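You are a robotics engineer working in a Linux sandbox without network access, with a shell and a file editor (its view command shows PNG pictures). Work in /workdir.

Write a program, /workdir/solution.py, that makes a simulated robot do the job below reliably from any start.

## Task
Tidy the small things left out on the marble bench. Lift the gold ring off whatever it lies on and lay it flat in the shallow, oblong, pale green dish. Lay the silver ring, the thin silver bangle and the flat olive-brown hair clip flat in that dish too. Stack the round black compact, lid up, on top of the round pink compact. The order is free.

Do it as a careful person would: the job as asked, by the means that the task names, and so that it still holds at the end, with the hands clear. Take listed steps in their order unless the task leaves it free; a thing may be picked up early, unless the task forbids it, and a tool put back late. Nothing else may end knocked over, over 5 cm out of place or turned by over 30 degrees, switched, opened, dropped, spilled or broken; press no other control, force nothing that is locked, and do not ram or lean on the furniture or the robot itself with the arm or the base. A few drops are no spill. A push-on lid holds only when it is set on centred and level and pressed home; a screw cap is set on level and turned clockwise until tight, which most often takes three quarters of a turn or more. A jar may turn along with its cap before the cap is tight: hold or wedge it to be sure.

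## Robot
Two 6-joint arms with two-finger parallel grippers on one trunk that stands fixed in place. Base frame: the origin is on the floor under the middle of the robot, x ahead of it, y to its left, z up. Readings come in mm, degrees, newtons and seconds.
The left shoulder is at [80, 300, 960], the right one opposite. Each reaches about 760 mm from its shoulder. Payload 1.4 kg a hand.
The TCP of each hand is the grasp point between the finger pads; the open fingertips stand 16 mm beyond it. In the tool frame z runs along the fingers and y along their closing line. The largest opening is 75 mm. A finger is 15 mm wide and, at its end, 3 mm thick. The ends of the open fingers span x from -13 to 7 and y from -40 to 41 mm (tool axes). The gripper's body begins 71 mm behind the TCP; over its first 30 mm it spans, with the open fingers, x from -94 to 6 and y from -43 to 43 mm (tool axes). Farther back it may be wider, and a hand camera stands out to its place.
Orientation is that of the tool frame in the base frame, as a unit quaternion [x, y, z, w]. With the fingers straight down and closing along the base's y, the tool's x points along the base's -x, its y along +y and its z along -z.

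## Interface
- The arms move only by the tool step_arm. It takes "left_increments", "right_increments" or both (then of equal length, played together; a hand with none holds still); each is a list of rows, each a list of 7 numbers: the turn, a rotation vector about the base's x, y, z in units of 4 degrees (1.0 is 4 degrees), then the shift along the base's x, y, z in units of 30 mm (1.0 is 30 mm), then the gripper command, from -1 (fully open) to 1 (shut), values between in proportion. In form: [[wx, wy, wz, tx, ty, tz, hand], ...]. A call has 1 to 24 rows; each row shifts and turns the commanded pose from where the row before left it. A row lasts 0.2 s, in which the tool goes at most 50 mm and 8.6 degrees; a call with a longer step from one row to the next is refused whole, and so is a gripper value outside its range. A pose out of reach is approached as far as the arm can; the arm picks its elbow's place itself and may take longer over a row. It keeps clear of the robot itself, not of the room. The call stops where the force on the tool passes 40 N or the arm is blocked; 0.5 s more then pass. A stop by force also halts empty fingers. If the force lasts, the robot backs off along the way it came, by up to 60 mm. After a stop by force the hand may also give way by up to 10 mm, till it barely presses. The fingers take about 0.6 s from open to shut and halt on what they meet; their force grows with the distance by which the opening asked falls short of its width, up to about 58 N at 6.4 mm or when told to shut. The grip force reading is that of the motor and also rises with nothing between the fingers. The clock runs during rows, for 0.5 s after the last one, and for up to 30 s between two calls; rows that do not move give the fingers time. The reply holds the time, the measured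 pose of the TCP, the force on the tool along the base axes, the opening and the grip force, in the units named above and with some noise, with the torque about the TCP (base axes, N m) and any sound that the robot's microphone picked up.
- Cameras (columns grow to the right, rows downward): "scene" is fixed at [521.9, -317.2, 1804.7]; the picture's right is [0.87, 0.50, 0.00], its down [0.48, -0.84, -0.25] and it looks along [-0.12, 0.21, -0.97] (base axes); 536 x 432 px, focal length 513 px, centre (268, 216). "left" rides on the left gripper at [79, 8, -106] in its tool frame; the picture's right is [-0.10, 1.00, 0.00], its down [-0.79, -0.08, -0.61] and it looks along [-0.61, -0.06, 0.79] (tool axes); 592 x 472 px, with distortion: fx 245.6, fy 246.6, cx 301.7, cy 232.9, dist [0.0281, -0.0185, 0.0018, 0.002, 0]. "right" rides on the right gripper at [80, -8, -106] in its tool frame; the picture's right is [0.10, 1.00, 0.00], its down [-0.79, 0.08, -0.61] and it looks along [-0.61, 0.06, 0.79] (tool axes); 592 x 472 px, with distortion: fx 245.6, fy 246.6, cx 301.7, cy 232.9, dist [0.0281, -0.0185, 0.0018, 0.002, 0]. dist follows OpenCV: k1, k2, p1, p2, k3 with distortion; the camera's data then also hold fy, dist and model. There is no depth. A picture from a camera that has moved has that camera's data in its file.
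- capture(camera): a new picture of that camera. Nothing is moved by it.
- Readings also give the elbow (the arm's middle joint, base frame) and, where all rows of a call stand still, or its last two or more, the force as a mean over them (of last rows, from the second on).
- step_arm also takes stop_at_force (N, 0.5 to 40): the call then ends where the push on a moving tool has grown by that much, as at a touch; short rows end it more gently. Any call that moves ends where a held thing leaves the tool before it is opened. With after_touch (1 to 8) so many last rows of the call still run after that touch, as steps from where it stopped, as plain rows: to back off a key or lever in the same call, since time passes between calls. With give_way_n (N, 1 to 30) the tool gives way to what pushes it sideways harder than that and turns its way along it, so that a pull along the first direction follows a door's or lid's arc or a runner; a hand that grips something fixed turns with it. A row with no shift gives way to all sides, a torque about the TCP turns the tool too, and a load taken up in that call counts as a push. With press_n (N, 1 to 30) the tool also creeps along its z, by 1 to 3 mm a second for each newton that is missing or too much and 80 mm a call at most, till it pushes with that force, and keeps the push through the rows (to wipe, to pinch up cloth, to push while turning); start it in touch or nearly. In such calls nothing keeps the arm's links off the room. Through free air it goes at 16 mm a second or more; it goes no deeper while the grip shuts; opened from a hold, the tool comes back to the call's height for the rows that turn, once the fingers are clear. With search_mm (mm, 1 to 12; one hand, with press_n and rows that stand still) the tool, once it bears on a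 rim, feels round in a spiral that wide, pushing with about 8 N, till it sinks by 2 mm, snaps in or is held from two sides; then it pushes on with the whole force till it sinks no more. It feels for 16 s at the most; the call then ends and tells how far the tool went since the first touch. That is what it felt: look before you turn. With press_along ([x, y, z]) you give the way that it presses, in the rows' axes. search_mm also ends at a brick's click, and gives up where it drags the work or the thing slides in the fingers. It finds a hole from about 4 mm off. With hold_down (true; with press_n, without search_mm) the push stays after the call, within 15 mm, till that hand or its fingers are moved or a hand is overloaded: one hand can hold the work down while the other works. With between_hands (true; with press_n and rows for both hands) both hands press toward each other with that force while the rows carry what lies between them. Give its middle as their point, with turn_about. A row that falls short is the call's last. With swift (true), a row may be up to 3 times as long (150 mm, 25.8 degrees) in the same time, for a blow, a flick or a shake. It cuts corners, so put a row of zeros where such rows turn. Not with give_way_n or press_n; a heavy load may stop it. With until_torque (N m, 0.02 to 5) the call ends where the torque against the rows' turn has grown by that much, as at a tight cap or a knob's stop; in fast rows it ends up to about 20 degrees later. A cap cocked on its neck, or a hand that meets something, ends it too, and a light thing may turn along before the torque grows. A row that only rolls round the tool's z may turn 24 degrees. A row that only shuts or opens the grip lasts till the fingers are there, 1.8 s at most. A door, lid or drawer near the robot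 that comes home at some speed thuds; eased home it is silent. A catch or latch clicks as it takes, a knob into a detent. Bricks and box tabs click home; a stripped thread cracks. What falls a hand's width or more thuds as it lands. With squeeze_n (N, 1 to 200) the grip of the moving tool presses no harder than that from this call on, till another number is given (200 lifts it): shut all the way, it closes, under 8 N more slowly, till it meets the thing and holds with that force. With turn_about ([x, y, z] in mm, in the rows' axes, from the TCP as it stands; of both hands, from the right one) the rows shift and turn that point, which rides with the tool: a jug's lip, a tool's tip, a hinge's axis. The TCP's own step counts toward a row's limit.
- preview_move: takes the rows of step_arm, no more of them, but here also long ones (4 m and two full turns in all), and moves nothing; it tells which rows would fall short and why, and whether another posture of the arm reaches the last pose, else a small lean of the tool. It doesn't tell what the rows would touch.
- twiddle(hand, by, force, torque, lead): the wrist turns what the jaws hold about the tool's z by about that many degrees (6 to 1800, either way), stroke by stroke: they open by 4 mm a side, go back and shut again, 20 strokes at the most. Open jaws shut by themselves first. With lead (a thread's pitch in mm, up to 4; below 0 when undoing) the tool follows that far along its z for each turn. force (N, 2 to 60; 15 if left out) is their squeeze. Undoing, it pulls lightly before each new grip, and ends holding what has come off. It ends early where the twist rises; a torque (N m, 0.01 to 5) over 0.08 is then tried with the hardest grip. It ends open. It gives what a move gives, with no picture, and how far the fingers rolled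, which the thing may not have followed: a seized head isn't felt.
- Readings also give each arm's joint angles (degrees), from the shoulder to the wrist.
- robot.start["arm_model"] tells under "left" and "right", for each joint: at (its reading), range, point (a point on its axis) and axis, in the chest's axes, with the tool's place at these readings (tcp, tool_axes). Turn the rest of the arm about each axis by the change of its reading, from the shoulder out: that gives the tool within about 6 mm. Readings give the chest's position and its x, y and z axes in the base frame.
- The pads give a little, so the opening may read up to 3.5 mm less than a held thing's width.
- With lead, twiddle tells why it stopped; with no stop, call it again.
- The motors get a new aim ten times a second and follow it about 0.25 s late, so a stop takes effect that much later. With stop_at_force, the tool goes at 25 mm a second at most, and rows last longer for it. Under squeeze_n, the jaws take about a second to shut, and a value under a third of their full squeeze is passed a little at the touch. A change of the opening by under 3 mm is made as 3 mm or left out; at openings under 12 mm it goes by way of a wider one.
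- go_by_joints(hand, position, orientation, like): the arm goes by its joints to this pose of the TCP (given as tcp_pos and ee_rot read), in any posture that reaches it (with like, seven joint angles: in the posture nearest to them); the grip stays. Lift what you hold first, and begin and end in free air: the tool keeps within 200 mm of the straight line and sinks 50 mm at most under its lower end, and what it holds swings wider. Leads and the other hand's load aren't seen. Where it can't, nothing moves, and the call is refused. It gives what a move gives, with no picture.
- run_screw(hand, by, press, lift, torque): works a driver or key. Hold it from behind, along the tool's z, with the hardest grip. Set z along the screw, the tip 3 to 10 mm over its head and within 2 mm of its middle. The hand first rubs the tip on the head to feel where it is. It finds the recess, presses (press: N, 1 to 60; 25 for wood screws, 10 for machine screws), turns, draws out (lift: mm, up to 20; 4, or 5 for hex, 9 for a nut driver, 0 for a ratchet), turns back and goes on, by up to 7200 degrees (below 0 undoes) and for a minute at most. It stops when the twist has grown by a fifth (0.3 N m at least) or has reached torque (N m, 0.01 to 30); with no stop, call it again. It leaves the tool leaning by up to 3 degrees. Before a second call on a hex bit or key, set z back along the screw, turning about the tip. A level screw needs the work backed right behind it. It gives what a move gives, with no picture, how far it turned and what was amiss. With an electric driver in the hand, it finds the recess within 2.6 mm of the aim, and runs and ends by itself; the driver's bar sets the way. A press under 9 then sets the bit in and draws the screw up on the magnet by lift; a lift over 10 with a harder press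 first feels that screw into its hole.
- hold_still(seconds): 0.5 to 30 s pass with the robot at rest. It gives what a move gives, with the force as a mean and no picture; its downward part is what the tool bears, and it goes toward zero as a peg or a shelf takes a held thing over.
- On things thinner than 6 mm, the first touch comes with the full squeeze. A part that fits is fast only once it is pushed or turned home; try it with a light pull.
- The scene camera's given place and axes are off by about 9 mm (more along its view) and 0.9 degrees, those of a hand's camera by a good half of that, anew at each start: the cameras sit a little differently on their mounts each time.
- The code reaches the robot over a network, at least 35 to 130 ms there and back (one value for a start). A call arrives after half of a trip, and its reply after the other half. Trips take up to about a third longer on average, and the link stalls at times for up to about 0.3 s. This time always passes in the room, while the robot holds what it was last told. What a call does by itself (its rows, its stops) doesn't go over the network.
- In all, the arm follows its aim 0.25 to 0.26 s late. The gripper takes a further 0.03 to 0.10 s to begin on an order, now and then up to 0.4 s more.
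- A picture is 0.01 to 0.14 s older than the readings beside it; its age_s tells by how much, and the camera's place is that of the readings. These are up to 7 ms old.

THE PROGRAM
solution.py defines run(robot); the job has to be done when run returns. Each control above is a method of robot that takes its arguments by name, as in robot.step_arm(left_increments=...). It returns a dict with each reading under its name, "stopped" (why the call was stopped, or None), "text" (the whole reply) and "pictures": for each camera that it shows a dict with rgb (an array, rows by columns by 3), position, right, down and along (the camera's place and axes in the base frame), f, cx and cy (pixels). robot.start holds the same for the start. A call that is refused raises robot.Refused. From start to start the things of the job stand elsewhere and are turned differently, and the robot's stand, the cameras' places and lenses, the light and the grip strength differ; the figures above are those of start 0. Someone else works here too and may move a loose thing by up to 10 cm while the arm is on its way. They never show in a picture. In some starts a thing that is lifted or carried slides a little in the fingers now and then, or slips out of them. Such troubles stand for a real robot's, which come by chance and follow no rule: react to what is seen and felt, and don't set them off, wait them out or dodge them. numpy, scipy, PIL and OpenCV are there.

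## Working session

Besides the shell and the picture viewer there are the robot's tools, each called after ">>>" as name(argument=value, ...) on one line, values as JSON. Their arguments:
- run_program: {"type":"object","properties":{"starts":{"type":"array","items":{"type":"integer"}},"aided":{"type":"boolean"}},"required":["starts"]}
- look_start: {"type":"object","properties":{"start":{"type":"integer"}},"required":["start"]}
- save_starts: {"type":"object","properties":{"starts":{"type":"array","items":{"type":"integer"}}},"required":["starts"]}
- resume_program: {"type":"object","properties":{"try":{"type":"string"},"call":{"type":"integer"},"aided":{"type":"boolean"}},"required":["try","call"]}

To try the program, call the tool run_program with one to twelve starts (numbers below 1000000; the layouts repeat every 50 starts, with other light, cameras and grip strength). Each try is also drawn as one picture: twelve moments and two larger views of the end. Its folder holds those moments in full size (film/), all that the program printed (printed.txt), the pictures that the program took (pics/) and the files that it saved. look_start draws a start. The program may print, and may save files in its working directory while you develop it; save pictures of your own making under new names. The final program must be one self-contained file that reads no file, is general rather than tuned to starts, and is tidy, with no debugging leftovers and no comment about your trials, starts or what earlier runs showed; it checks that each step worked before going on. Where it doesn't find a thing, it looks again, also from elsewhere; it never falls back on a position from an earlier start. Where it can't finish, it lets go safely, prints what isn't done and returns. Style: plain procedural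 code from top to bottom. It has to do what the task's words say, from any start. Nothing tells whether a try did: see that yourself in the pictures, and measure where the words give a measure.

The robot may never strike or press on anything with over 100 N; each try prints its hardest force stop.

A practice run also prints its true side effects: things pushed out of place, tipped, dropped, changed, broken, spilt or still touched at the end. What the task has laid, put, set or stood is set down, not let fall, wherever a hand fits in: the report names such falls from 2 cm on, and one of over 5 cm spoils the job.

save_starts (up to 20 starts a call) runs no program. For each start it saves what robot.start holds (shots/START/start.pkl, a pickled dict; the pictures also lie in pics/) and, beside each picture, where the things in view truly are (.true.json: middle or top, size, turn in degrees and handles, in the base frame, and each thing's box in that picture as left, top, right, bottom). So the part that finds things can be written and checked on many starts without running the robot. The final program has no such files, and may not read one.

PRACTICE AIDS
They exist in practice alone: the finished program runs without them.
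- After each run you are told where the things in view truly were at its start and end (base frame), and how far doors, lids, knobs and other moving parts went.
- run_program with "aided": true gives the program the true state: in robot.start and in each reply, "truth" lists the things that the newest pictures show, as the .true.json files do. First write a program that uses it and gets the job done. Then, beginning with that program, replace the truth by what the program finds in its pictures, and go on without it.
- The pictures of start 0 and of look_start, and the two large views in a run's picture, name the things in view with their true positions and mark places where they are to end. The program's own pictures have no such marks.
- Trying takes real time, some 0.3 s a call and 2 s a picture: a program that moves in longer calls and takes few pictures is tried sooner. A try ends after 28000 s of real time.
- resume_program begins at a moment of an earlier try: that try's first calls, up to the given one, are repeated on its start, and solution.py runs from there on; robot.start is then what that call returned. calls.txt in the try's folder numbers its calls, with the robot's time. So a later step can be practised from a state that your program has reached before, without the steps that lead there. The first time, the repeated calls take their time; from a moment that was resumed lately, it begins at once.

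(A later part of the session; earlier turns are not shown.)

```bash
cd /workdir; sed -n 420,860p dev/core.py
```

```text
    middle = view.place[:2] + unit(view.axes[:2, 2]) * reach * 0.45 - chart.points[0, 0, :2]
    low = np.clip((middle - reach) / CELL, 0, np.array(chart.bare.shape) - 30).astype(int)
    high = np.maximum((middle + reach) / CELL, low + 30).astype(int)
    part = slice(low[0], high[0], stride), slice(low[1], high[1], stride)
    return chart.points[part], blur(chart.light, 0.45 * stride - 0.35)[part], chart.bare[part]


def veins(light, mask, fine, coarse):
    """Band-passed lightness within a mask."""
    sharp, broad = (blur(light * mask, sigma) / (blur(mask, sigma) + 1e-4) for sigma in (fine, coarse))
    return np.clip(sharp - broad, -0.1, 0.1) * mask


def laid_on_map(view, place, axes, points):
    """A hand picture's lightness, its bare marble and the length of its pixels, at map points."""
    offsets = points - place
    pixels = pixels_of(view, offsets @ axes)
    coarseness = dot(offsets, offsets) / max(place[2] - BENCH, 10) / view.focal[0]
    return sample(view.light, pixels), (sample(view.bare, pixels) > 0.99).astype(np.float32), coarseness


def rough_matches(chart, view):
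    """The likeliest camera poses, from a coarse search round the view's own pose."""
    points, light, bare = map_window(chart, view, 3)
    size, margin = 3 * CELL, 13
    pattern = cv2.copyMakeBorder(veins(light, bare, 3.5 / size, 14 / size), *[margin] * 4, cv2.BORDER_CONSTANT)
    ray = unit(view.axes[:, 2] * [1, 1, 0]) * 0.9 - UP
    aim = view.place + ray * (view.place[2] - BENCH)
    angles, matches = np.radians([-6, -3, 0, 3, 6]), []
    for *spin, higher in combinations(angles, angles, angles, [-14, 0, 14]):
        turned = turn(spin) @ ray
        place, axes = aim + turned * (view.place[2] + higher - BENCH) / turned[2], turn(spin) @ view.axes
        seen, mask, coarseness = laid_on_map(view, place, axes, points)
        mask = mask * (coarseness < 7)
        seen = veins(seen, mask, 3.5 / size, 14 / size)
        energy = (cv2.matchTemplate(pattern ** 2, mask, cv2.TM_CCORR) + 0.02) * ((seen ** 2).sum() + 0.02)
        fit = cv2.matchTemplate(pattern, seen, cv2.TM_CCORR) / np.sqrt(energy)
        shift = (np.array(np.unravel_index(fit.argmax(), fit.shape)) - margin) * size
        matches.append((fit.max(), place + [*shift, 0], axes))
    return [match[1:] for match in sorted(matches, key=lambda match: -match[0])[:3]]


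def fine_match(chart, view, place, axes, prior):
    """Move the camera till its picture's veins lie on the map's: correlation, pose and information."""
    for stride, fine, coarse in ((3, 5.0, 20), (2, 3.0, 12), (1, 1.7, 8)):
        points, light, bare = map_window(chart, view, stride)
        size = stride * CELL
        for _ in range(6):
            seen, mask, coarseness = laid_on_map(view, place, axes, points)
            mask = mask * bare * (coarseness < 5 * fine)
            inner = cv2.erode(mask, disc(1)) > 0
            if inner.sum() * size ** 2 < 1500:
                return 0.0, place, axes, None
            weight = 1 / (1 + (coarseness[inner] / (1.5 * fine)) ** 2)
            a, b = veins(seen, mask, 1.15 * fine / size, coarse / size), veins(light, mask, fine / size, coarse / size)
            a, b = (v / np.float32(np.sqrt(np.average(v[inner] ** 2, weights=weight)) + 1e-6) for v in (a, b))
            gx, gy = (slope[inner] for slope in np.gradient((a + b) / 2, size))
            offsets = points[inner] - place
            normal = np.stack([gx, gy, -(gx * offsets[:, 0] + gy * offsets[:, 1]) / offsets[:, 2]], 1)
            slopes = np.hstack([normal, np.cross(offsets, normal)])
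            misfit = (blur((a - b) ** 2 * mask, 2 * fine / size) / (blur(mask, 2 * fine / size) + 1e-4))[inner]
            noise = np.median(misfit) + 1e-3
            trust = weight / (1 + misfit / (3 * noise)) ** 2 * size ** 2 / (8 * np.pi * fine ** 2 * noise)
            information = slopes.T * trust @ slopes
            moved = np.concatenate([place - view.place, turn_of(axes @ view.axes.T)])
            step = 1.3 * np.linalg.solve(information + prior, slopes.T * trust @ (a - b)[inner] - prior @ moved)
            place, axes = place + step[:3], turn(step[3:]) @ axes
            if length(step[:3]) + 100 * length(step[3:]) < 0.06 * fine:
                break
    return np.average((a * b)[inner], weights=weight), place, axes, information


def look(world, arm):
    """Take a hand picture and match it to the map, which also sharpens the fit of the arm's errors."""
    world.read.update(world.robot.hold_still(seconds=0.5))
    view = view_of(world.robot.capture(camera=arm.name)["pictures"][arm.name])
    view.close = True
    read_place, read_axes = view.place, view.axes
    axes = read_axes @ arm.camera_axes.T
    tcp = read_place - axes @ arm.camera_place
    effects = error_effects(arm, tcp, axes)
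    doubt = effects @ fit_errors(arm, tcp, axes) @ effects.T + spread(1.5, 0.4)
    expected = effects @ arm.errors
    view.place, view.axes = read_place + expected[:3], turn(expected[3:]) @ read_axes
    mask_gripper(view, arm, world.read[arm.name + "_gripper_width"])
    points, _, bare = map_window(world.chart, view, 3)
    balance(view, points[bare > 0])
    view.light = blur(view.tones[..., 0], 0.7)
    marble = colours(np.dstack([view.light, blur(view.tones[..., 1:], 1.5)]))["marble"].astype(np.uint8)
    view.bare = cv2.erode(cv2.morphologyEx(marble, cv2.MORPH_CLOSE, disc(1)), disc(4)) * view.free

    def match(starts):
        return max((fine_match(world.chart, view, *start, np.linalg.inv(doubt)) for start in starts),
                   key=lambda result: result[0])

    fit, place, true_axes, information = match([(view.place, view.axes)]) if arm.sightings else (0, 0, 0, 0)
    if fit < 0.55 and view.place[2] > BENCH + 110:
        fit, place, true_axes, information = match(rough_matches(world.chart, view))
    if fit >= 0.55:
        error = np.concatenate([place - read_place, turn_of(true_axes @ read_axes.T)])
        if (error - expected) @ np.linalg.solve(doubt, error - expected) < 30:
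            covariance = np.linalg.inv(information + np.linalg.inv(spread(50, 10)))
            arm.sightings.append(SimpleNamespace(tcp=tcp, axes=axes, effects=effects, error=error,
                                                 covariance=covariance))
            fit_errors(arm, tcp, axes)
            error = effects @ arm.errors
            view.place, view.axes = read_place + error[:3], turn(error[3:]) @ read_axes
    return view


# ---------------------------------------------------------------- finding things

def support(world, name, points):
    """Height of what a thing with its middle at these points would lie on."""
    height = np.full(points.shape[:-1], BENCH)
    for under, top, margin in (("dish", DISH_FLOOR, -5), ("pink", 18, 0), ("black", 18, 0)):
        if under in world.at and name in JOBS and name != under and (under != "black" or is_ring(name)):
            pose = world.at[under]
            height = np.where(outside(under, pose, points) < margin, np.maximum(height, pose[2] + top), height)
    return height


def is_ring(name):
    return name in ("gold", "silver")


def silhouette(view, name, poses):
    """The points of a thing that make its outline in a view, with its normals, foot and heights."""
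    foot, normals, tall = outline(name, poses)
    inset, share = np.array(THINGS[name]["side"], float).T
    to_camera = view.place - foot
    outmost = (inset * to_camera[..., 2:] + share * (tall * dot(normals, to_camera))[..., None]).argmin(-1)
    return foot - normals * inset[outmost, None] + UP * (tall * share[outmost])[..., None], normals, foot, tall


def without(view, name, pose):
    """The view, leaving out what a solid thing at this pose covers."""
    pixels = project(view, silhouette(view, name, pose[None])[0][0])
    if pixels.min() < -900:
        return view
    covered = cv2.fillConvexPoly(np.zeros(view.free.shape, np.uint8), cv2.convexHull(pixels.astype(np.int32)), 1)
    return SimpleNamespace(**{**vars(view), "free": view.free * (1 - cv2.dilate(covered, disc(2)))})


def seen_well(view, points):
    """Which points are in the picture, and neither far off nor seen at a flat angle."""
    offsets = view.place - points
    near = length(offsets) < np.minimum(2.9 * offsets[..., 2], 380 if view.close else np.inf)
    return near & (sample(view.free, project(view, points)) > 0.99)


def edge_scores(view, name, poses, gap, softness=1.0):
    """How well a thing's outline fits the picture at each pose, from -1 to 1."""
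    thing, scores = THINGS[name], []
    image = view.tones @ np.float32(thing["mix"])

    def step(inner, outer):
        return np.tanh((sample(image, inner) - sample(image, outer)) / (thing["contrast"] * softness))

    for part in np.array_split(poses, 1 + len(poses) // 4000):
        rim, normals, foot, tall = silhouette(view, name, part)
        pixels = project(view, rim)
        along = project(view, rim + np.cross(UP, normals)) - pixels
        inward = unit(along[..., ::-1] * [1, -1]) * gap
        score = step(pixels + inward, pixels - inward)
        if name == "bangle":
            # Its wall shows as a dark band, which on the near side ends at a bright bevel.
            near_side = dot(normals, view.place - foot)[..., None] > 0
            bevel = UP * 5.8 - normals if view.close else UP * 9 - normals * 2.2
            hole = project(view, foot + np.where(near_side, bevel, -normals * 3))
            thin, middle = length(hole - pixels)[..., None] < 2 * gap, (hole + pixels) / 2
            outer = step(np.where(thin, middle, pixels + inward), pixels - inward)
            inner = step(np.where(thin, middle, hole - inward), hole + inward)
            score = 0.6 * np.minimum(outer, inner) + 0.2 * (outer + inner)
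        elif is_ring(name) and not view.close:
            # From afar it is a dark circle with glints; edges that cross the circle count against it.
            band, across = project(view, foot - normals * 1.2 + UP * 3.3), inward[..., ::-1] * [1, -1]
            outer, inner = step(band, band - 1.3 * inward), step(band, band + 1.8 * inward)
            score = (np.maximum(outer, -0.5 * outer) + 0.5 * np.abs(inner)
                     - 1.15 * np.abs(step(pixels + across, pixels - across)))
        elif name == "silver":
            mouth = project(view, foot - normals * 2.3 + UP * tall[:, None])
            score = (score + step(mouth + inward, mouth - inward)) / 2
        shown = sample(view.free, pixels - 2 * inward) * sample(view.free, pixels + inward) > 0.99
        scores.append((score * shown).sum(1) / np.maximum(shown.sum(1), 0.6 * shown.shape[1]))
    return np.concatenate(scores)


def refine(view, name, pose, reach):
    """The best-fitting pose within reach of this one, and its score."""
    for step in (reach / 4, reach / 12, reach / 36):
        shifts = np.arange(-4, 5) * step
        turns = [0] if is_round(name) else shifts[::2] / THINGS[name]["half"][0]
        poses = pose + combinations(shifts, shifts, [0], turns)
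        pose = poses[edge_scores(view, name, poses, 1.6 if step > 1 else 1.2, 2.5).argmax()]
    return pose, edge_scores(view, name, pose[None], 1.8)[0]


def colour_share(view, pixels, kinds):
    """The share of these pixels that have one of these colours; hidden ones do not count."""
    shown = sample(view.free, pixels) > 0.99
    found = colours(sample(view.tones, pixels[shown]))
    return np.any([found[kind] for kind in kinds], 0).mean() if shown.sum() > 3 else 1.0


def likeness(view, name, pose):
    """From 0 to 1: how much of what lies within the thing's outline has its colour."""
    rim = project(view, silhouette(view, name, pose[None])[0][0])
    parts = (0.96,) if name == "bangle" else (0.85, 0.6)
    body = np.vstack([rim.mean(0) + (rim - rim.mean(0)) * part for part in parts])
    share = colour_share(view, body, [name] if name != "bangle" else ["silver"])
    if name == "gold":
        share = 2 * share if view.close else max(2 * share, colour_share(view, body, ["pink"]))
    elif name == "clip":
        share = min(3 * share, colour_share(view, body, ["clip", "black"]))
    elif name == "dish":
        share *= 1.4
    return np.clip((share - 0.25) / 0.5, 0, 1)


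def stands_free(world, view, name, pose):
    """From 0 to 1: how much of what lies round the thing's outline is a surface that it may lie on."""
    rim, normals, _, _ = silhouette(view, name, pose[None])
    around = np.vstack([rim[0] + normals[0] * 5, rim[0] + normals[0] * 11])
    around = around[from_edge(world.chart, around) > 5]
    for other in set(JOBS) & set(world.at) - {name}:
        around = around[gap_to(other, world.at[other], around) > 6]
    share = colour_share(view, project(view, around), {"shade", "dish", "pink"} - {name})
    return np.clip((share - 0.5) / 0.35, 0, 1)


def best_fit(world, view, name, spots, turns, anywhere):
    """The pose at or near these spots and turns at which a thing fits the picture best, and its score."""
    if is_ring(name):
        for other in {"gold", "silver", "clip", "bangle", "dish"} & set(world.at) - {name}:
            spots = spots[gap_to(other, world.at[other], spots) > (2 if view.close else 10)]
    best, best_score = None, 0.15
    if not len(spots):
        return best, best_score
    poses = np.vstack([np.c_[spots, np.full(len(spots), yaw)] for yaw in ([0.0] if is_round(name) else turns)])
    gap = max(1.5, 0.6 * search_step(name) * view.focal[0] / length(spots.mean(0) - view.place))
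    scores = edge_scores(view, name, poses, gap)

    def trust(pose):
        return likeness(view, name, pose) * (stands_free(world, view, name, pose) if anywhere else 1)

    for _ in range(3 if not anywhere else 40 if is_ring(name) else 8):
        if scores.max() < 0.5 * best_score:
            break
        pose = poses[scores.argmax()]
        scores[length(poses[:, :2] - pose[:2]) < max(THINGS[name]["half"][1], 10)] = -1
        for flip in () if trust(pose) < 0.2 else (0, np.pi) if name == "clip" else (0,):
            fitted, score = refine(view, name, pose + [0, 0, 0, flip], 4.0)
            score *= trust(fitted)
            if score > best_score:
                best, best_score = fitted, score
    return best, best_score


def search_step(name):
    return 2.0 if name in JOBS[:4] else 3.0


def likely_spots(world, view, name):
    """The places in a view that are within reach and where a thing may lie, by the colours there."""
    step = search_step(name)
    spots = combinations(np.arange(250, 830, step), np.arange(-600, 600, step), [BENCH])
    from_arm = np.hypot(spots[:, 0] - 60, np.abs(spots[:, 1]) - 300)
    spots = spots[(from_edge(world.chart, spots) > 5) & (from_arm < 720) & seen_well(view, spots)]
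    spots[:, 2] = support(world, name, spots)
    pixels = project(view, spots + UP * np.mean(THINGS[name]["tall"]) * 0.7)
    likely = sample(cv2.erode(view.free, disc(10), borderValue=0), pixels) > 0.5
    if name in ("dish", "pink", "black", "clip"):
        own = colours(view.tones)[name].astype(np.float32)
        likely &= sample(blur(own, 1.5 if name == "clip" else 7), pixels) > (0.3 if name in ("dish", "clip") else 0.6)
    if name in world.confirmed or name not in ("dish", "pink", "black"):
        likely &= on_map(world.chart, world.chart.bulk, spots) < 0.5
    for other, place in world.mistaken:
        likely &= (length(spots[:, :2] - place) > 12) | (other != name or view.close)
    return spots[likely]


def find(world, view, name, near=None, reach=12.0):
    """The pose of a thing in a view, near a given pose or anywhere on the bench, or None."""
    if name in ("pink", "dish") and "black" in world.at:
        view = without(view, "black", world.at["black"])
    if near is None:
        spots, turns = likely_spots(world, view, name), np.radians(np.arange(0, 180, 9))
    else:
        shifts = np.arange(-reach, reach + 0.1, search_step(name))
        spots, turns = near[:3] + combinations(shifts, shifts, [0]), near[3] + np.radians(np.arange(-18, 19, 6))
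        spots[:, 2] = support(world, name, spots)
    pose, score = best_fit(world, view, name, spots, turns, near is None)
    if score < (0.25 if name == "bangle" else 0.4):
        return None
    if view.close:
        world.confirmed.add(name)
    return pose


def spot(world, view, name, reach=12.0):
    """Look for a thing near where it was last seen, and note where it is. True if it is there."""
    pose = find(world, view, name, world.at[name], reach)
    if pose is not None:
        world.at[name] = pose
    return pose is not None


def forget(world, name):
    if name in world.at:
        world.last_seen[name] = world.at.pop(name)


def review(world, view, names):
    """Check these things in a view. One that is not in its place is sought all over the view."""
    for name in [name for name in THINGS if name in names]:
        if name in world.at:
            if seen_well(view, outline(name, world.at[name][None])[0]).mean() < 0.6 or spot(world, view, name):
                continue
            forget(world, name)
        pose = find(world, view, name)
        if pose is not None:
            world.at[name] = pose
            mark_clutter(world)


def mark_clutter(world):
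    """Map the things on the bench that are none of the job's: the room up to them, and the bulky ones."""
    chart = world.chart
    for name, pose in world.at.items():
        chart.occupied &= outside(name, pose, chart.points) > 14
    clutter = cv2.morphologyEx(chart.occupied.astype(np.uint8), cv2.MORPH_OPEN, disc(4))
    chart.room = cv2.distanceTransform(1 - clutter, cv2.DIST_L2, 5) * np.float32(CELL)
    chart.bulk = cv2.dilate(cv2.morphologyEx(clutter, cv2.MORPH_OPEN, disc(11)), disc(6)).astype(np.float32)


def missing(world):
    return [name for name in THINGS if name not in world.at]


# ---------------------------------------------------------------- moving

def send(world, arm, shifts, spins, **options):
    """Play these steps of the arm's aim. False if they were cut short."""
    grip = np.full(len(shifts), 1 - 2 * arm.opening / FULL_OPENING)
    arm.parked = False
    for rows in np.array_split(np.c_[np.degrees(spins) / 4, shifts / 30, grip], 1 + (len(grip) - 1) // 24):
        reply = world.robot.step_arm(**{arm.name + "_increments": rows.tolist()}, **options)
        world.read.update(reply)
        if reply["stopped"] or "out of reach" in reply["text"]:
            arm.aim, arm.lead = read_pose(world.read, arm.name)[0], np.zeros(6)
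            return False
    arm.aim = arm.aim + shifts.sum(0)
    return True


def set_opening(world, arm, opening, **options):
    arm.opening = float(np.clip(opening, 0, FULL_OPENING))
    send(world, arm, np.zeros((1, 3)), np.zeros((1, 3)), **options)


def drive(world, arm, tcp, axes, step):
    """Bring the readings to this pose along a straight line, easing in and out. Each joint's aim
    leads it by its play, and a nearly straight elbow sets a slower pace. False if cut short."""
    start, start_axes = read_pose(world.read, arm.name)
    shift, spin = tcp - start, turn_of(axes @ start_axes.T)

    def angles_at(shares):
        return posture(arm, start + shares[:, None] * shift, turn(shares[:, None] * spin) @ start_axes).angles

    marks = np.linspace(0, 1, 61)
    bends = np.degrees(angles_at(marks)[:, 2])
    even = max(length(shift) / step, length(spin) / 0.1, 0.1) / 60
    rows = np.r_[0, np.cumsum(np.maximum(even, np.abs(np.diff(bends)) / np.interp(bends[1:], *ELBOW_PACE)))]
    count = int(np.ceil(rows[-1]))
    eased = np.r_[0, np.cumsum(np.convolve(np.ones(count), np.ones(min(count + 1, 3))))]
    shares = np.interp(eased / eased[-1], rows / rows[-1], marks)
    angles, leads = angles_at(shares), [arm.lead]
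    for change in np.diff(angles, axis=0):
        leads.append(np.clip(leads[-1] + 6 * change, -PLAY, PLAY))
    aims, aim_axes = poses_at(arm, angles + leads)
    pressed = arm.aim - aims[0]
    aims -= shares[:, None] * (pressed - np.clip(pressed, -12, 12))
    arm.lead = leads[-1]
    return send(world, arm, np.diff(aims, axis=0), turn_of(aim_axes[1:] @ aim_axes[:-1].transpose(0, 2, 1)))


def hand_now(world, arm):
    return as_true(arm, *read_pose(world.read, arm.name))


def go(world, arm, tips, axes, step=3.0, spare=0.0):
    """Move the fingertips there, or short of there by what it takes to keep some reach to spare."""
    tcp, read_axes = as_read(arm, tips, axes)
    pose = posture(arm, tcp, read_axes)
    return drive(world, arm, tcp - pose.out * 1.1 * max(0.0, spare - pose.spare), read_axes, step)


def line_up(world, arm, tips, axes, tolerance):
    """Steer till the fingertips are within a tolerance along the closing line, and near otherwise."""
    for _ in range(5):
        miss = tips - hand_now(world, arm)[0]
        if abs(dot(miss, axes[:, 1])) < tolerance and length(miss[:2]) < 3 and -7 < miss[2] < 3:
            return
        go(world, arm, tips, axes)


def touch_down(world, arm, tips, axes):
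    """Lower the hand onto tips till it rests lightly. Gives by how much it stays above."""
    height, pressed = hand_now(world, arm)[0][2], 0.0
    for _ in range(14):
        step = np.clip(0.55 * (height - tips[2]), 3.5, 9)
        if not go(world, arm, np.array([*tips[:2], height - step]), axes):
            break
        sunk = height - hand_now(world, arm)[0][2]
        height, pressed = height - sunk, pressed + step - sunk if sunk < 0.5 * step else 0.0
        if pressed > (2.5 if height < tips[2] + 2.5 else 10):
            send(world, arm, UP[None] * min(pressed, 12), np.zeros((1, 3)))
            break
    return hand_now(world, arm)[0][2] - tips[2]


def rise(world, arm, height):
    """Lift the fingertips to a height over the bench: straight up till they are clear, then also inward."""
    for level_height, step, spare in ((min(height, CARRY + 18), 7.0, 0.0), (height, 15.0, 30.0)):
        tips, axes = hand_now(world, arm)
        if tips[2] < BENCH + level_height - 6:
            go(world, arm, np.array([*tips[:2], BENCH + level_height]), axes, step, spare)


def park(world, arm):
    """Swing the arm out to its side, where it hides nothing from the scene camera."""
    if not arm.parked:
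        rise(world, arm, 90)
        heading = SIDES[arm.name] * 1.0
        arm.opening = FULL_OPENING
        tcp = np.array([*(arm.base + 230 * level(heading))[:2], BENCH + 150])
        arm.parked = drive(world, arm, tcp, tool_axes(heading, 0.35), 28.0)


def heading_to(arm, points):
```

```bash
cd /workdir; sed -n 860,1331p dev/core.py
```

```text
def heading_to(arm, points):
    return np.arctan2(points[..., 1] - arm.base[1], points[..., 0] - arm.base[0])


def route(world, arm, start, end, keep_off=()):
    """Points along a way between two places, bent toward the robot where other things stand close by."""
    inward = -level(heading_to(arm, (start + end) / 2))
    shares = np.linspace(0, 1, 21)
    bulges = np.arange(0, 0.3 * length(end - start) + 1, 15.0)
    ways = start + shares[:, None] * (end - start) + bulges[:, None, None] * (1 - np.abs(2 * shares - 1))[:, None] * inward
    costs = np.maximum(0, 65 - on_map(world.chart, world.chart.room, ways)) + 3 * np.maximum(0, 30 - from_edge(world.chart, ways))
    for name in set(keep_off) & set(world.at):
        costs += 0.5 * np.maximum(0, 35 - outside(name, world.at[name], ways))
    return ways[(costs.mean(1) + 0.03 * bulges).argmin()]


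def follow(world, arm, way, axes, step, spare=0.0):
    """Move the fingertips along a way, turning the hand to these axes meanwhile. False if cut short."""
    start_axes = hand_now(world, arm)[1]
    legs = [(way[-1], axes)]
    if length(way[10] - (way[0] + way[-1]) / 2) > 1 or (spare == 0 and length(way[-1] - way[0]) > 120):
        legs.insert(0, (way[10], turn(turn_of(axes @ start_axes.T) / 2) @ start_axes))
    for tips, leg_axes in legs:
        fit_errors(arm, *as_read(arm, tips, leg_axes))
        if not go(world, arm, tips, leg_axes, step, spare):
            return False
    return True


def hover(world, arm, place, heading, lean, up):
    """Bring the empty hand to a height above a place, standing back the more the higher that is."""
    for other in world.arms.values():
        if other is not arm:
            park(world, other)
    tips = place + UP * up - level(heading_to(arm, place)) * 0.35 * (up - 24)
    rise(world, arm, TRAVEL)
    way = route(world, arm, hand_now(world, arm)[0], tips)
    follow(world, arm, np.linspace(way[0], tips, 21) if arm.parked else way, tool_axes(heading, lean), 28.0, 30.0)


def look_at(world, arm, point, up):
    """Take a hand picture of a place on the bench from a height."""
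    point = np.array([*point[:2], BENCH])
    arm.opening = FULL_OPENING
    lean = np.interp(length((point - arm.base)[:2]), (480, 660), (0.3, 0.6))
    hover(world, arm, point, heading_to(arm, point), lean, up)
    return look(world, arm)


def look_over(world, point, up):
    """Take a picture of a place with the hand that is best placed for it."""
    usable = [arm for arm in world.arms.values() if arm.calibrated]
    return look_at(world, min(usable, key=lambda arm: length(point[:2] - arm.base[:2]) + 60 * arm.parked), point, up)


# ---------------------------------------------------------------- getting to know the bench

def survey(world):
    """With both arms out of the way, seek the missing things in the scene picture.
    The first such picture also makes the map."""
    for arm in world.arms.values():
        park(world, arm)
    view = view_of(world.robot.capture(camera="scene")["pictures"]["scene"])
    if world.chart is None:
        world.chart = make_map(view)
        mark_clutter(world)
    else:
        balance(view, world.chart.points[world.chart.bare > 0][::9])
    review(world, view, missing(world))


def place_on_bench(world, inward, y):
    return np.array([np.polyval(world.chart.edge, y) + inward, y, BENCH])


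def calibrate(world, arm):
    """Look at the bench from a few places, to learn where the fingertips and the camera really are."""
    views = []
    for inward, y in ((130, 270), (100, 90), (170, 180), (80, 330), (190, 40)):
        views.append(look_at(world, arm, place_on_bench(world, inward, y * SIDES[arm.name]), 130))
        if len(arm.sightings) >= 2:
            review(world, views[-1], missing(world))
            tips = measure_fingertips(arm, views, world.read[arm.name + "_gripper_width"])
            if tips is not None:
                arm.tips, arm.calibrated = tips, True
                return


def seek(world, name):
    """Look for a missing thing: round where it was last, then in the scene picture, then all over."""
    if name in world.last_seen:
        review(world, look_over(world, world.last_seen[name], 125), [name, "dish", "pink"])
    if name not in world.at:
        survey(world)
    for inward, y in ((200, 90), (110, 210), (130, 400), (80, -30), (200, -110), (110, -230), (130, -400)):
        if name not in world.at:
            review(world, look_over(world, place_on_bench(world, inward, y), 145), missing(world))


# ---------------------------------------------------------------- planning

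def ahead_of_tips(lean):
    """How far ahead of the fingertips' lowest corner a thing is best gripped."""
    return np.interp(lean, (0, 0.8), (4.5, 1.0))


def clearance(world, name, points):
    """For each set of points, the least distance to the bench's things other than the named one."""
    gap = np.maximum(on_map(world.chart, world.chart.room, points), (points[..., 2] - BENCH - 30) / 12)
    for other, pose in world.at.items():
        if other != name:
            above = points[..., 2] - pose[2] - max(THINGS[other]["tall"])
            beside = gap_to(other, pose, points)
            carries = (other in ("pink", "black")) & (np.abs(points[..., 2].min(-1, keepdims=True) - pose[2] - 18) < 1)
            gap = np.minimum(gap, np.where(carries, 99, np.maximum(beside, above)))
    return gap.min(-1)


def crowding(gap, wanted=6.0):
    return 1.5 * np.maximum(0, wanted - gap) + 6 * np.maximum(0, 2 - gap)


def stance_costs(world, move, middles, headings, opening):
    """The cost of having the fingers round a thing at each of these places and headings."""
    arm, axes = move.arm, tool_axes(headings, move.lean)
    tips = middles - level(headings) * (ahead_of_tips(move.lean) + move.inset)
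    costs = strain(arm, *as_read(arm, np.c_[tips[:, :2], np.maximum(tips[:, 2] + 16, BENCH + CARRY)], axes))
    good = np.isfinite(costs)
    if good.any():
        body = [corner for side in (-1, 1) for back in (0, 7, 14, 27, 45, 68)
                for corner in finger_section(back, opening, side)]
        points = tips[good, None] + np.array(body) @ axes[good].transpose(0, 2, 1)
        camera = tips[good, None] - (axes[good] @ arm.tips)[:, None] - 8 * level(headings[good])[:, None]
        camera_gap = np.minimum(clearance(world, move.name, camera), camera[:, 0, 2] - BENCH) - 14
        costs[good] += (crowding(clearance(world, move.name, points)) + crowding(camera_gap)
                        + 1.6 * np.abs(wrapped(headings - heading_to(arm, tips)))[good] ** 2)
    return costs


def room_in_dish(world, name, poses):
    """How far a thing at these poses keeps within the flat floor of the dish."""
    u, v = in_frame_of(world.at["dish"], outline(name, poses)[0])
    return np.minimum(DISH_ROOM[0] - np.abs(u), DISH_ROOM[1] - np.abs(v)).min(-1)


def room_from_others(world, name, poses):
    points, gap = outline(name, poses)[0], np.full(len(poses), 99.0)
    for other in set(JOBS) & set(world.at) - {name}:
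        if name == "bangle" and is_ring(other):
            gap = np.minimum(gap, np.abs(length(poses[:, :2] - world.at[other][:2]) - 32) - 12.5)
        else:
            gap = np.minimum(gap, gap_to(other, world.at[other], points).min(-1))
    return gap


def goal_of(name):
    return "pink" if name == "black" else "dish"


def is_done(world, name):
    if name not in world.at or goal_of(name) not in world.at:
        return False
    pose = world.at[name]
    if name == "black":
        return length(pose[:2] - world.at["pink"][:2]) < 7
    return room_in_dish(world, name, pose[None])[0] > -3 and room_from_others(world, name, pose[None])[0] > -2


def destinations(world, move):
    """Poses at which a thing may be set down, the hand's heading for each, and their costs."""
    arm, name, goal = move.arm, move.name, world.at[goal_of(move.name)]
    if move.relay_to is not None:
        middles = combinations(np.arange(330, 640, 12.0), np.arange(-220, 221, 12.0), [BENCH])
        middles = middles[from_edge(world.chart, middles) > THINGS[name]["half"][0] + 25]
    elif name == "black":
        middles = goal[None, :3] + UP * THINGS["pink"]["tall"][0]
    else:
        shifts = combinations(np.arange(-54, 55, 3.0), np.arange(-30, 31, 3.0), [DISH_FLOOR])
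        middles = goal[:3] + shifts @ turn(UP * goal[3]).T
    swings = np.radians([-30, 0, 30] if move.relay_to is not None else [-60, -45, -30, -18, -9, 0, 9, 18, 30, 45, 60])
    headings = (heading_to(arm, middles)[:, None] + swings).ravel()
    poses = np.c_[np.repeat(middles, len(swings), 0), headings + move.twist]
    if move.relay_to is not None:
        gap = np.min([clearance(world, name, outline(name, poses)[0])]
                     + [outside(other, world.at[other], poses) for other in ("dish", "pink") if other in world.at], 0)
        costs = np.where(gap > 8, crowding(gap, 18) + 0.08 * length(poses[:, :2] - move.relay_to.base[:2]), np.inf)
        if name == "clip":
            costs += 6 * np.sin(poses[:, 3] - heading_to(move.relay_to, poses)) ** 2
    elif name == "black":
        costs = np.zeros(len(poses))
    else:
        within, apart = room_in_dish(world, name, poses), room_from_others(world, name, poses)
        costs = np.where((within > 0.5) & (apart > 1.5), crowding(within, 4) / 2 + crowding(apart) / 2, np.inf)
        if is_ring(name):
            costs += 0.5 * np.maximum(0, 12 - apart) + 0.3 * np.maximum(0, 7 - within)
        else:
            other = "clip" if name == "bangle" else "bangle"
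            if is_done(world, other):
                end = -np.sign(in_frame_of(goal, world.at[other])[0])
            else:
                end = np.sign(in_frame_of(goal, arm.base)[0])
            inner_end = (end * in_frame_of(goal, outline(name, poses)[0])[0]).min(-1)
            costs += 0.2 * (DISH_ROOM[0] - 2 * THINGS[name]["half"][1] - inner_end)
    usable = np.isfinite(costs)
    return poses[usable], headings[usable], costs[usable]


def choose_destination(world, move, places):
    """Note the best of these places in the move, and give its cost."""
    poses, headings, costs = places
    if not len(poses):
        return np.inf
    costs = costs + stance_costs(world, move, poses[:, :3], headings, min(move.width + 7, FULL_OPENING))
    move.place, move.place_heading = poses[costs.argmin()], headings[costs.argmin()]
    return costs.min()


def grips(arm, name, pose):
    """Ways to grip a thing: the hand's headings, the width held, the thing's yaw from the heading,
    how far short of its middle it is held, and a cost."""
    long, short = THINGS[name]["half"]
    if is_round(name):
        return [(heading_to(arm, pose) + np.radians(np.arange(-90, 91, 15)), 2 * short, 0.0, 0.0, 0.0)]
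    return [(pose[3:] + twist, width, -twist, inset, cost)
            for first, width, inset, cost in ((0, 2 * short, 0, 0), (0, 2 * short, 16, 3), (np.pi / 2, 2 * long, 0, 6))
            for twist in (first, first + np.pi)]


def plan_move(world, name, relay_to=None):
    """The best way to take a thing to its goal, or to where another arm can take it on; or None.
    The hand leans alike at both ends, so that the thing comes down as level as it lay."""
    pose, best = world.at[name], SimpleNamespace(cost=np.inf)
    for arm in [arm for arm in world.arms.values() if arm.calibrated and arm is not relay_to]:
        fit_errors(arm, *as_read(arm, pose[:3] + UP * 30, tool_axes(heading_to(arm, pose), 0.5)))
        tried = np.array([heading for what, hand, heading in world.misses if (what, hand) == (name, arm.name)])
        for headings, width, twist, inset, extra in grips(arm, name, pose):
            places = None
            for degrees in (22, 28, 33, 37, 40, 43, 46, 49, 52, 12, 2):
                move = SimpleNamespace(name=name, arm=arm, lean=np.radians(degrees), width=width, twist=twist,
                                       inset=inset, opening=min(width + 13, FULL_OPENING), relay_to=relay_to)
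                costs = stance_costs(world, move, np.tile(pose[:3], (len(headings), 1)), headings, move.opening)
                costs += 3 * (np.abs(wrapped(headings[:, None] - tried)) < 0.2).sum(1)
                move.cost = costs.min() + extra + 0.12 * abs(degrees - 22) + 0.6 * max(0, degrees - 43)
                move.pick_heading = headings[costs.argmin()]
                if move.cost < best.cost:
                    places = places or destinations(world, move)
                    move.cost += choose_destination(world, move, places)
                    best = move if move.cost < best.cost else best
    return best if np.isfinite(best.cost) else None


def plan(world, name):
    """A direct move if there is a fair one, else one that brings the thing within the other arm's reach."""
    direct = plan_move(world, name)
    goal = world.at[goal_of(name)]
    nearer = min(world.arms.values(), key=lambda arm: length(goal[:2] - arm.base[:2]))
    if direct is not None and (direct.cost < 28 or direct.arm is nearer or name in world.relayed):
        return direct
    return plan_move(world, name, nearer) or direct


# ---------------------------------------------------------------- picking and placing

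def holds(world, move):
    width = world.read[move.arm.name + "_gripper_width"]
    return move.width - (7 if move.width < 30 else 10) < width < move.width + 4


def approach(world, move):
    """Bring the open hand close above the thing, checking on the way that it still lies as planned."""
    arm, name, planned = move.arm, move.name, world.at[move.name]
    rise(world, arm, TRAVEL)
    arm.opening = move.opening
    hover(world, arm, planned[:3], move.pick_heading, move.lean, TRAVEL)
    if not spot(world, look(world, arm), name, 24.0):
        world.mistaken.append((name, planned[:2]))
        forget(world, name)
        return False
    turned = wrapped(2 * (world.at[name][3] - planned[3])) / 2
    if length(world.at[name][:2] - planned[:2]) > 8 or abs(turned) > 0.17:
        return False
    move.pick_heading += turned
    back, up = (16, 27) if name == "black" else (0, 21)
    go(world, arm, grip_point(world, move, back, up), tool_axes(move.pick_heading, move.lean), 12.0)
    if not spot(world, look(world, arm), name, 8.0) and name not in world.shy:
        world.shy.add(name)
        forget(world, name)
        return False
    return True


def grip_point(world, move, back, up):
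    """The fingertips' place for gripping the thing, drawn back and raised by so much."""
    behind = ahead_of_tips(move.lean) + move.inset + back
    return world.at[move.name][:3] - level(move.pick_heading) * behind + UP * up


def pick_up(world, move):
    """Grip the thing from just above it and lift it. False if the fingers do not hold it then."""
    arm, name, axes = move.arm, move.name, tool_axes(move.pick_heading, move.lean)
    tolerance = min(1.5, 0.15 * (move.opening - move.width))
    if name == "black":
        line_up(world, arm, grip_point(world, move, 16, 22), axes, tolerance)
        for back, up in ((16, 13), (11, 8), (5, 5), (0, 4)):
            go(world, arm, grip_point(world, move, back, up), axes)
        blocked = hand_now(world, arm)[0][2] > world.at[name][2] + 10
    else:
        line_up(world, arm, grip_point(world, move, 0, 16), axes, tolerance)
        blocked = touch_down(world, arm, grip_point(world, move, 0, 0), axes) > 0.6 * max(THINGS[name]["tall"])
    move.origin, tips = world.at[name], hand_now(world, arm)[0]
    move.offset, move.sink = dot(move.origin[:3] - tips, level(move.pick_heading)), tips[2] - move.origin[2]
    if not blocked or any(what == name for what, _, _ in world.misses):
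        set_opening(world, arm, 0, squeeze_n=THINGS[name]["squeeze"])
        if holds(world, move):
            world.held = move
            rise(world, arm, max(CARRY, move.origin[2] - BENCH + 16) + move.sink)
            return True
        set_opening(world, arm, move.opening)
    world.misses.append((name, arm.name, move.pick_heading))
    rise(world, arm, TRAVEL)
    return False


def holding_point(move, place, heading, up):
    """The fingertips' place when the held thing is so high above a place."""
    return place[:3] - level(heading) * move.offset + UP * (move.sink + up)


def carry(world, move, place, heading):
    """Take the held thing to above a place, as low as clears what lies on the way. False if it slipped out."""
    arm, name, axes = move.arm, move.name, tool_axes(heading, move.lean)
    tips, start_axes = hand_now(world, arm)
    way = route(world, arm, tips, holding_point(move, place, heading, 0), ["dish"] * (name == "black"))
    tops = [pose[2] + max(THINGS[other]["tall"]) for other, pose in world.at.items()
            if other != name and outside(other, pose, way).min() < 45]
    way[:, 2] = max([BENCH + CARRY, *(top + 12 for top in tops)]) + move.sink
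    if tips[2] < way[0, 2] - 4:
        go(world, arm, way[0], start_axes, 7.0)
    arrived = holds(world, move) and follow(world, arm, way, axes, 14.0)
    if not arrived and holds(world, move):
        rise(world, arm, way[0, 2] - BENCH)
        go(world, arm, way[-1], axes, 7.0)
    world.at[name] = np.array([*(hand_now(world, arm)[0] - holding_point(move, 0 * UP, heading, 0)),
                               heading + move.twist])
    return holds(world, move)


def let_go(world, move):
    """Open the fingers a little and draw the hand up, clear of the thing."""
    arm = move.arm
    set_opening(world, arm, max(world.read[arm.name + "_gripper_width"], move.width - 2) + 9)
    world.held = None
    tips, axes = hand_now(world, arm)
    go(world, arm, tips + UP * 26 + np.cross(UP, axes[:, 1]) * (10 if move.name == "black" else 0), axes, 5.0)
    tips = hand_now(world, arm)[0]
    go(world, arm, tips + UP * 45 - level(heading_to(arm, tips)) * 20, axes, 12.0, 30.0)


def set_down(world, move, place, heading):
    """Lower the held thing onto a place and let it go there. False if it slipped out before."""
    arm, axes = move.arm, tool_axes(heading, move.lean)
    above = hand_now(world, arm)[0][2] - holding_point(move, place, heading, 0)[2]
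    line_up(world, arm, holding_point(move, place, heading, np.clip(above - 4, 12, 26)), axes, 1.3)
    touch_down(world, arm, holding_point(move, place, heading, 0), axes)
    held = holds(world, move)
    world.at[move.name] = np.array([*(hand_now(world, arm)[0] + level(heading) * move.offset)[:2], *place[2:]])
    if held:
        let_go(world, move)
    return held


def put_back(world, move):
    """Set the held thing down where it came from. False if it slipped out before."""
    return carry(world, move, move.origin, move.pick_heading) and set_down(world, move, move.origin, move.pick_heading)


def deliver(world, move):
    """Carry the held thing to its place, see that the goal is still there, and set the thing down.
    If the goal is gone, the thing is put back. False if it slipped out."""
    goal = goal_of(move.name)
    for _ in range(4):
        if not carry(world, move, move.place, move.place_heading):
            return False
        view, before = look(world, move.arm), world.at[goal]
        if move.relay_to is not None:
            world.relayed.add(move.name)
            return set_down(world, move, move.place, move.place_heading)
        if not spot(world, view, goal, 15.0):
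            forget(world, goal)
            review(world, view, [goal])
            if goal not in world.at:
                break
        shift = world.at[goal] - before
        if length(shift[:2]) < 6 and abs(np.sin(shift[3])) < 0.06:
            return set_down(world, move, move.place + shift * [1, 1, 0, 0], move.place_heading)
        if not np.isfinite(choose_destination(world, move, destinations(world, move))):
            break
    return put_back(world, move)


def shift_thing(world, move):
    """One attempt at a planned move, with a look at what came of it."""
    arm, name = move.arm, move.name
    if not approach(world, move) or not pick_up(world, move):
        return
    if deliver(world, move):
        review(world, look(world, arm), [name, goal_of(name)])
    else:
        world.held = None
        forget(world, name)
        rise(world, arm, TRAVEL)


# ---------------------------------------------------------------- the job

def inspect(world):
    """Look closely at the dish and at the compacts, to see that all lies as it is thought to."""
    for goal in ("dish", "pink"):
        if goal in world.at:
            names = [goal] + [name for name in JOBS if goal_of(name) == goal and name in world.at]
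            review(world, look_over(world, world.at[goal], 95), names)


def next_move(world, attempts):
    """The move for the first thing that is out of its place and can be moved now, or None."""
    for name in JOBS:
        if name in world.at and goal_of(name) in world.at and attempts[name] < 8 and not is_done(world, name):
            on_a_compact = any(pose[2] > BENCH + 10 for other, pose in world.at.items() if other != "black")
            move = None if name == "black" and on_a_compact else plan(world, name)
            if move is not None:
                attempts[name] += 1
                return move
    return None


def tidy(world):
    survey(world)
    for arm in world.arms.values():
        calibrate(world, arm)
    attempts, searches = dict.fromkeys(JOBS, 0), dict.fromkeys(THINGS, 0)
    inspected = False
    while any(arm.calibrated for arm in world.arms.values()):
        wanted = [name for name in missing(world) if searches[name] < 4]
        if wanted:
            searches[wanted[0]] += 1
            seek(world, wanted[0])
            searches[wanted[0]] += wanted[0] not in world.at
            continue
        move = next_move(world, attempts)
        if move is not None:
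            shift_thing(world, move)
        elif inspected:
            return
        else:
            inspect(world)
        inspected = move is None


def run(robot):
    world = SimpleNamespace(robot=robot, read=dict(robot.start), chart=None, at={}, last_seen={}, held=None,
                            misses=[], mistaken=[], confirmed=set(), relayed=set(), shy=set(),
                            arms={hand: describe_arm(robot.start, hand) for hand in SIDES})
    try:
        tidy(world)
    except robot.Refused as refusal:
        print("A move was refused:", refusal)
        if world.held is not None:
            put_back(world, world.held)
    for arm in world.arms.values():
        park(world, arm)
    left = [THINGS[name]["label"] for name in JOBS if not is_done(world, name)]
    print("Not done: " + ", ".join(left) if left else "All five things are in their places.")
```

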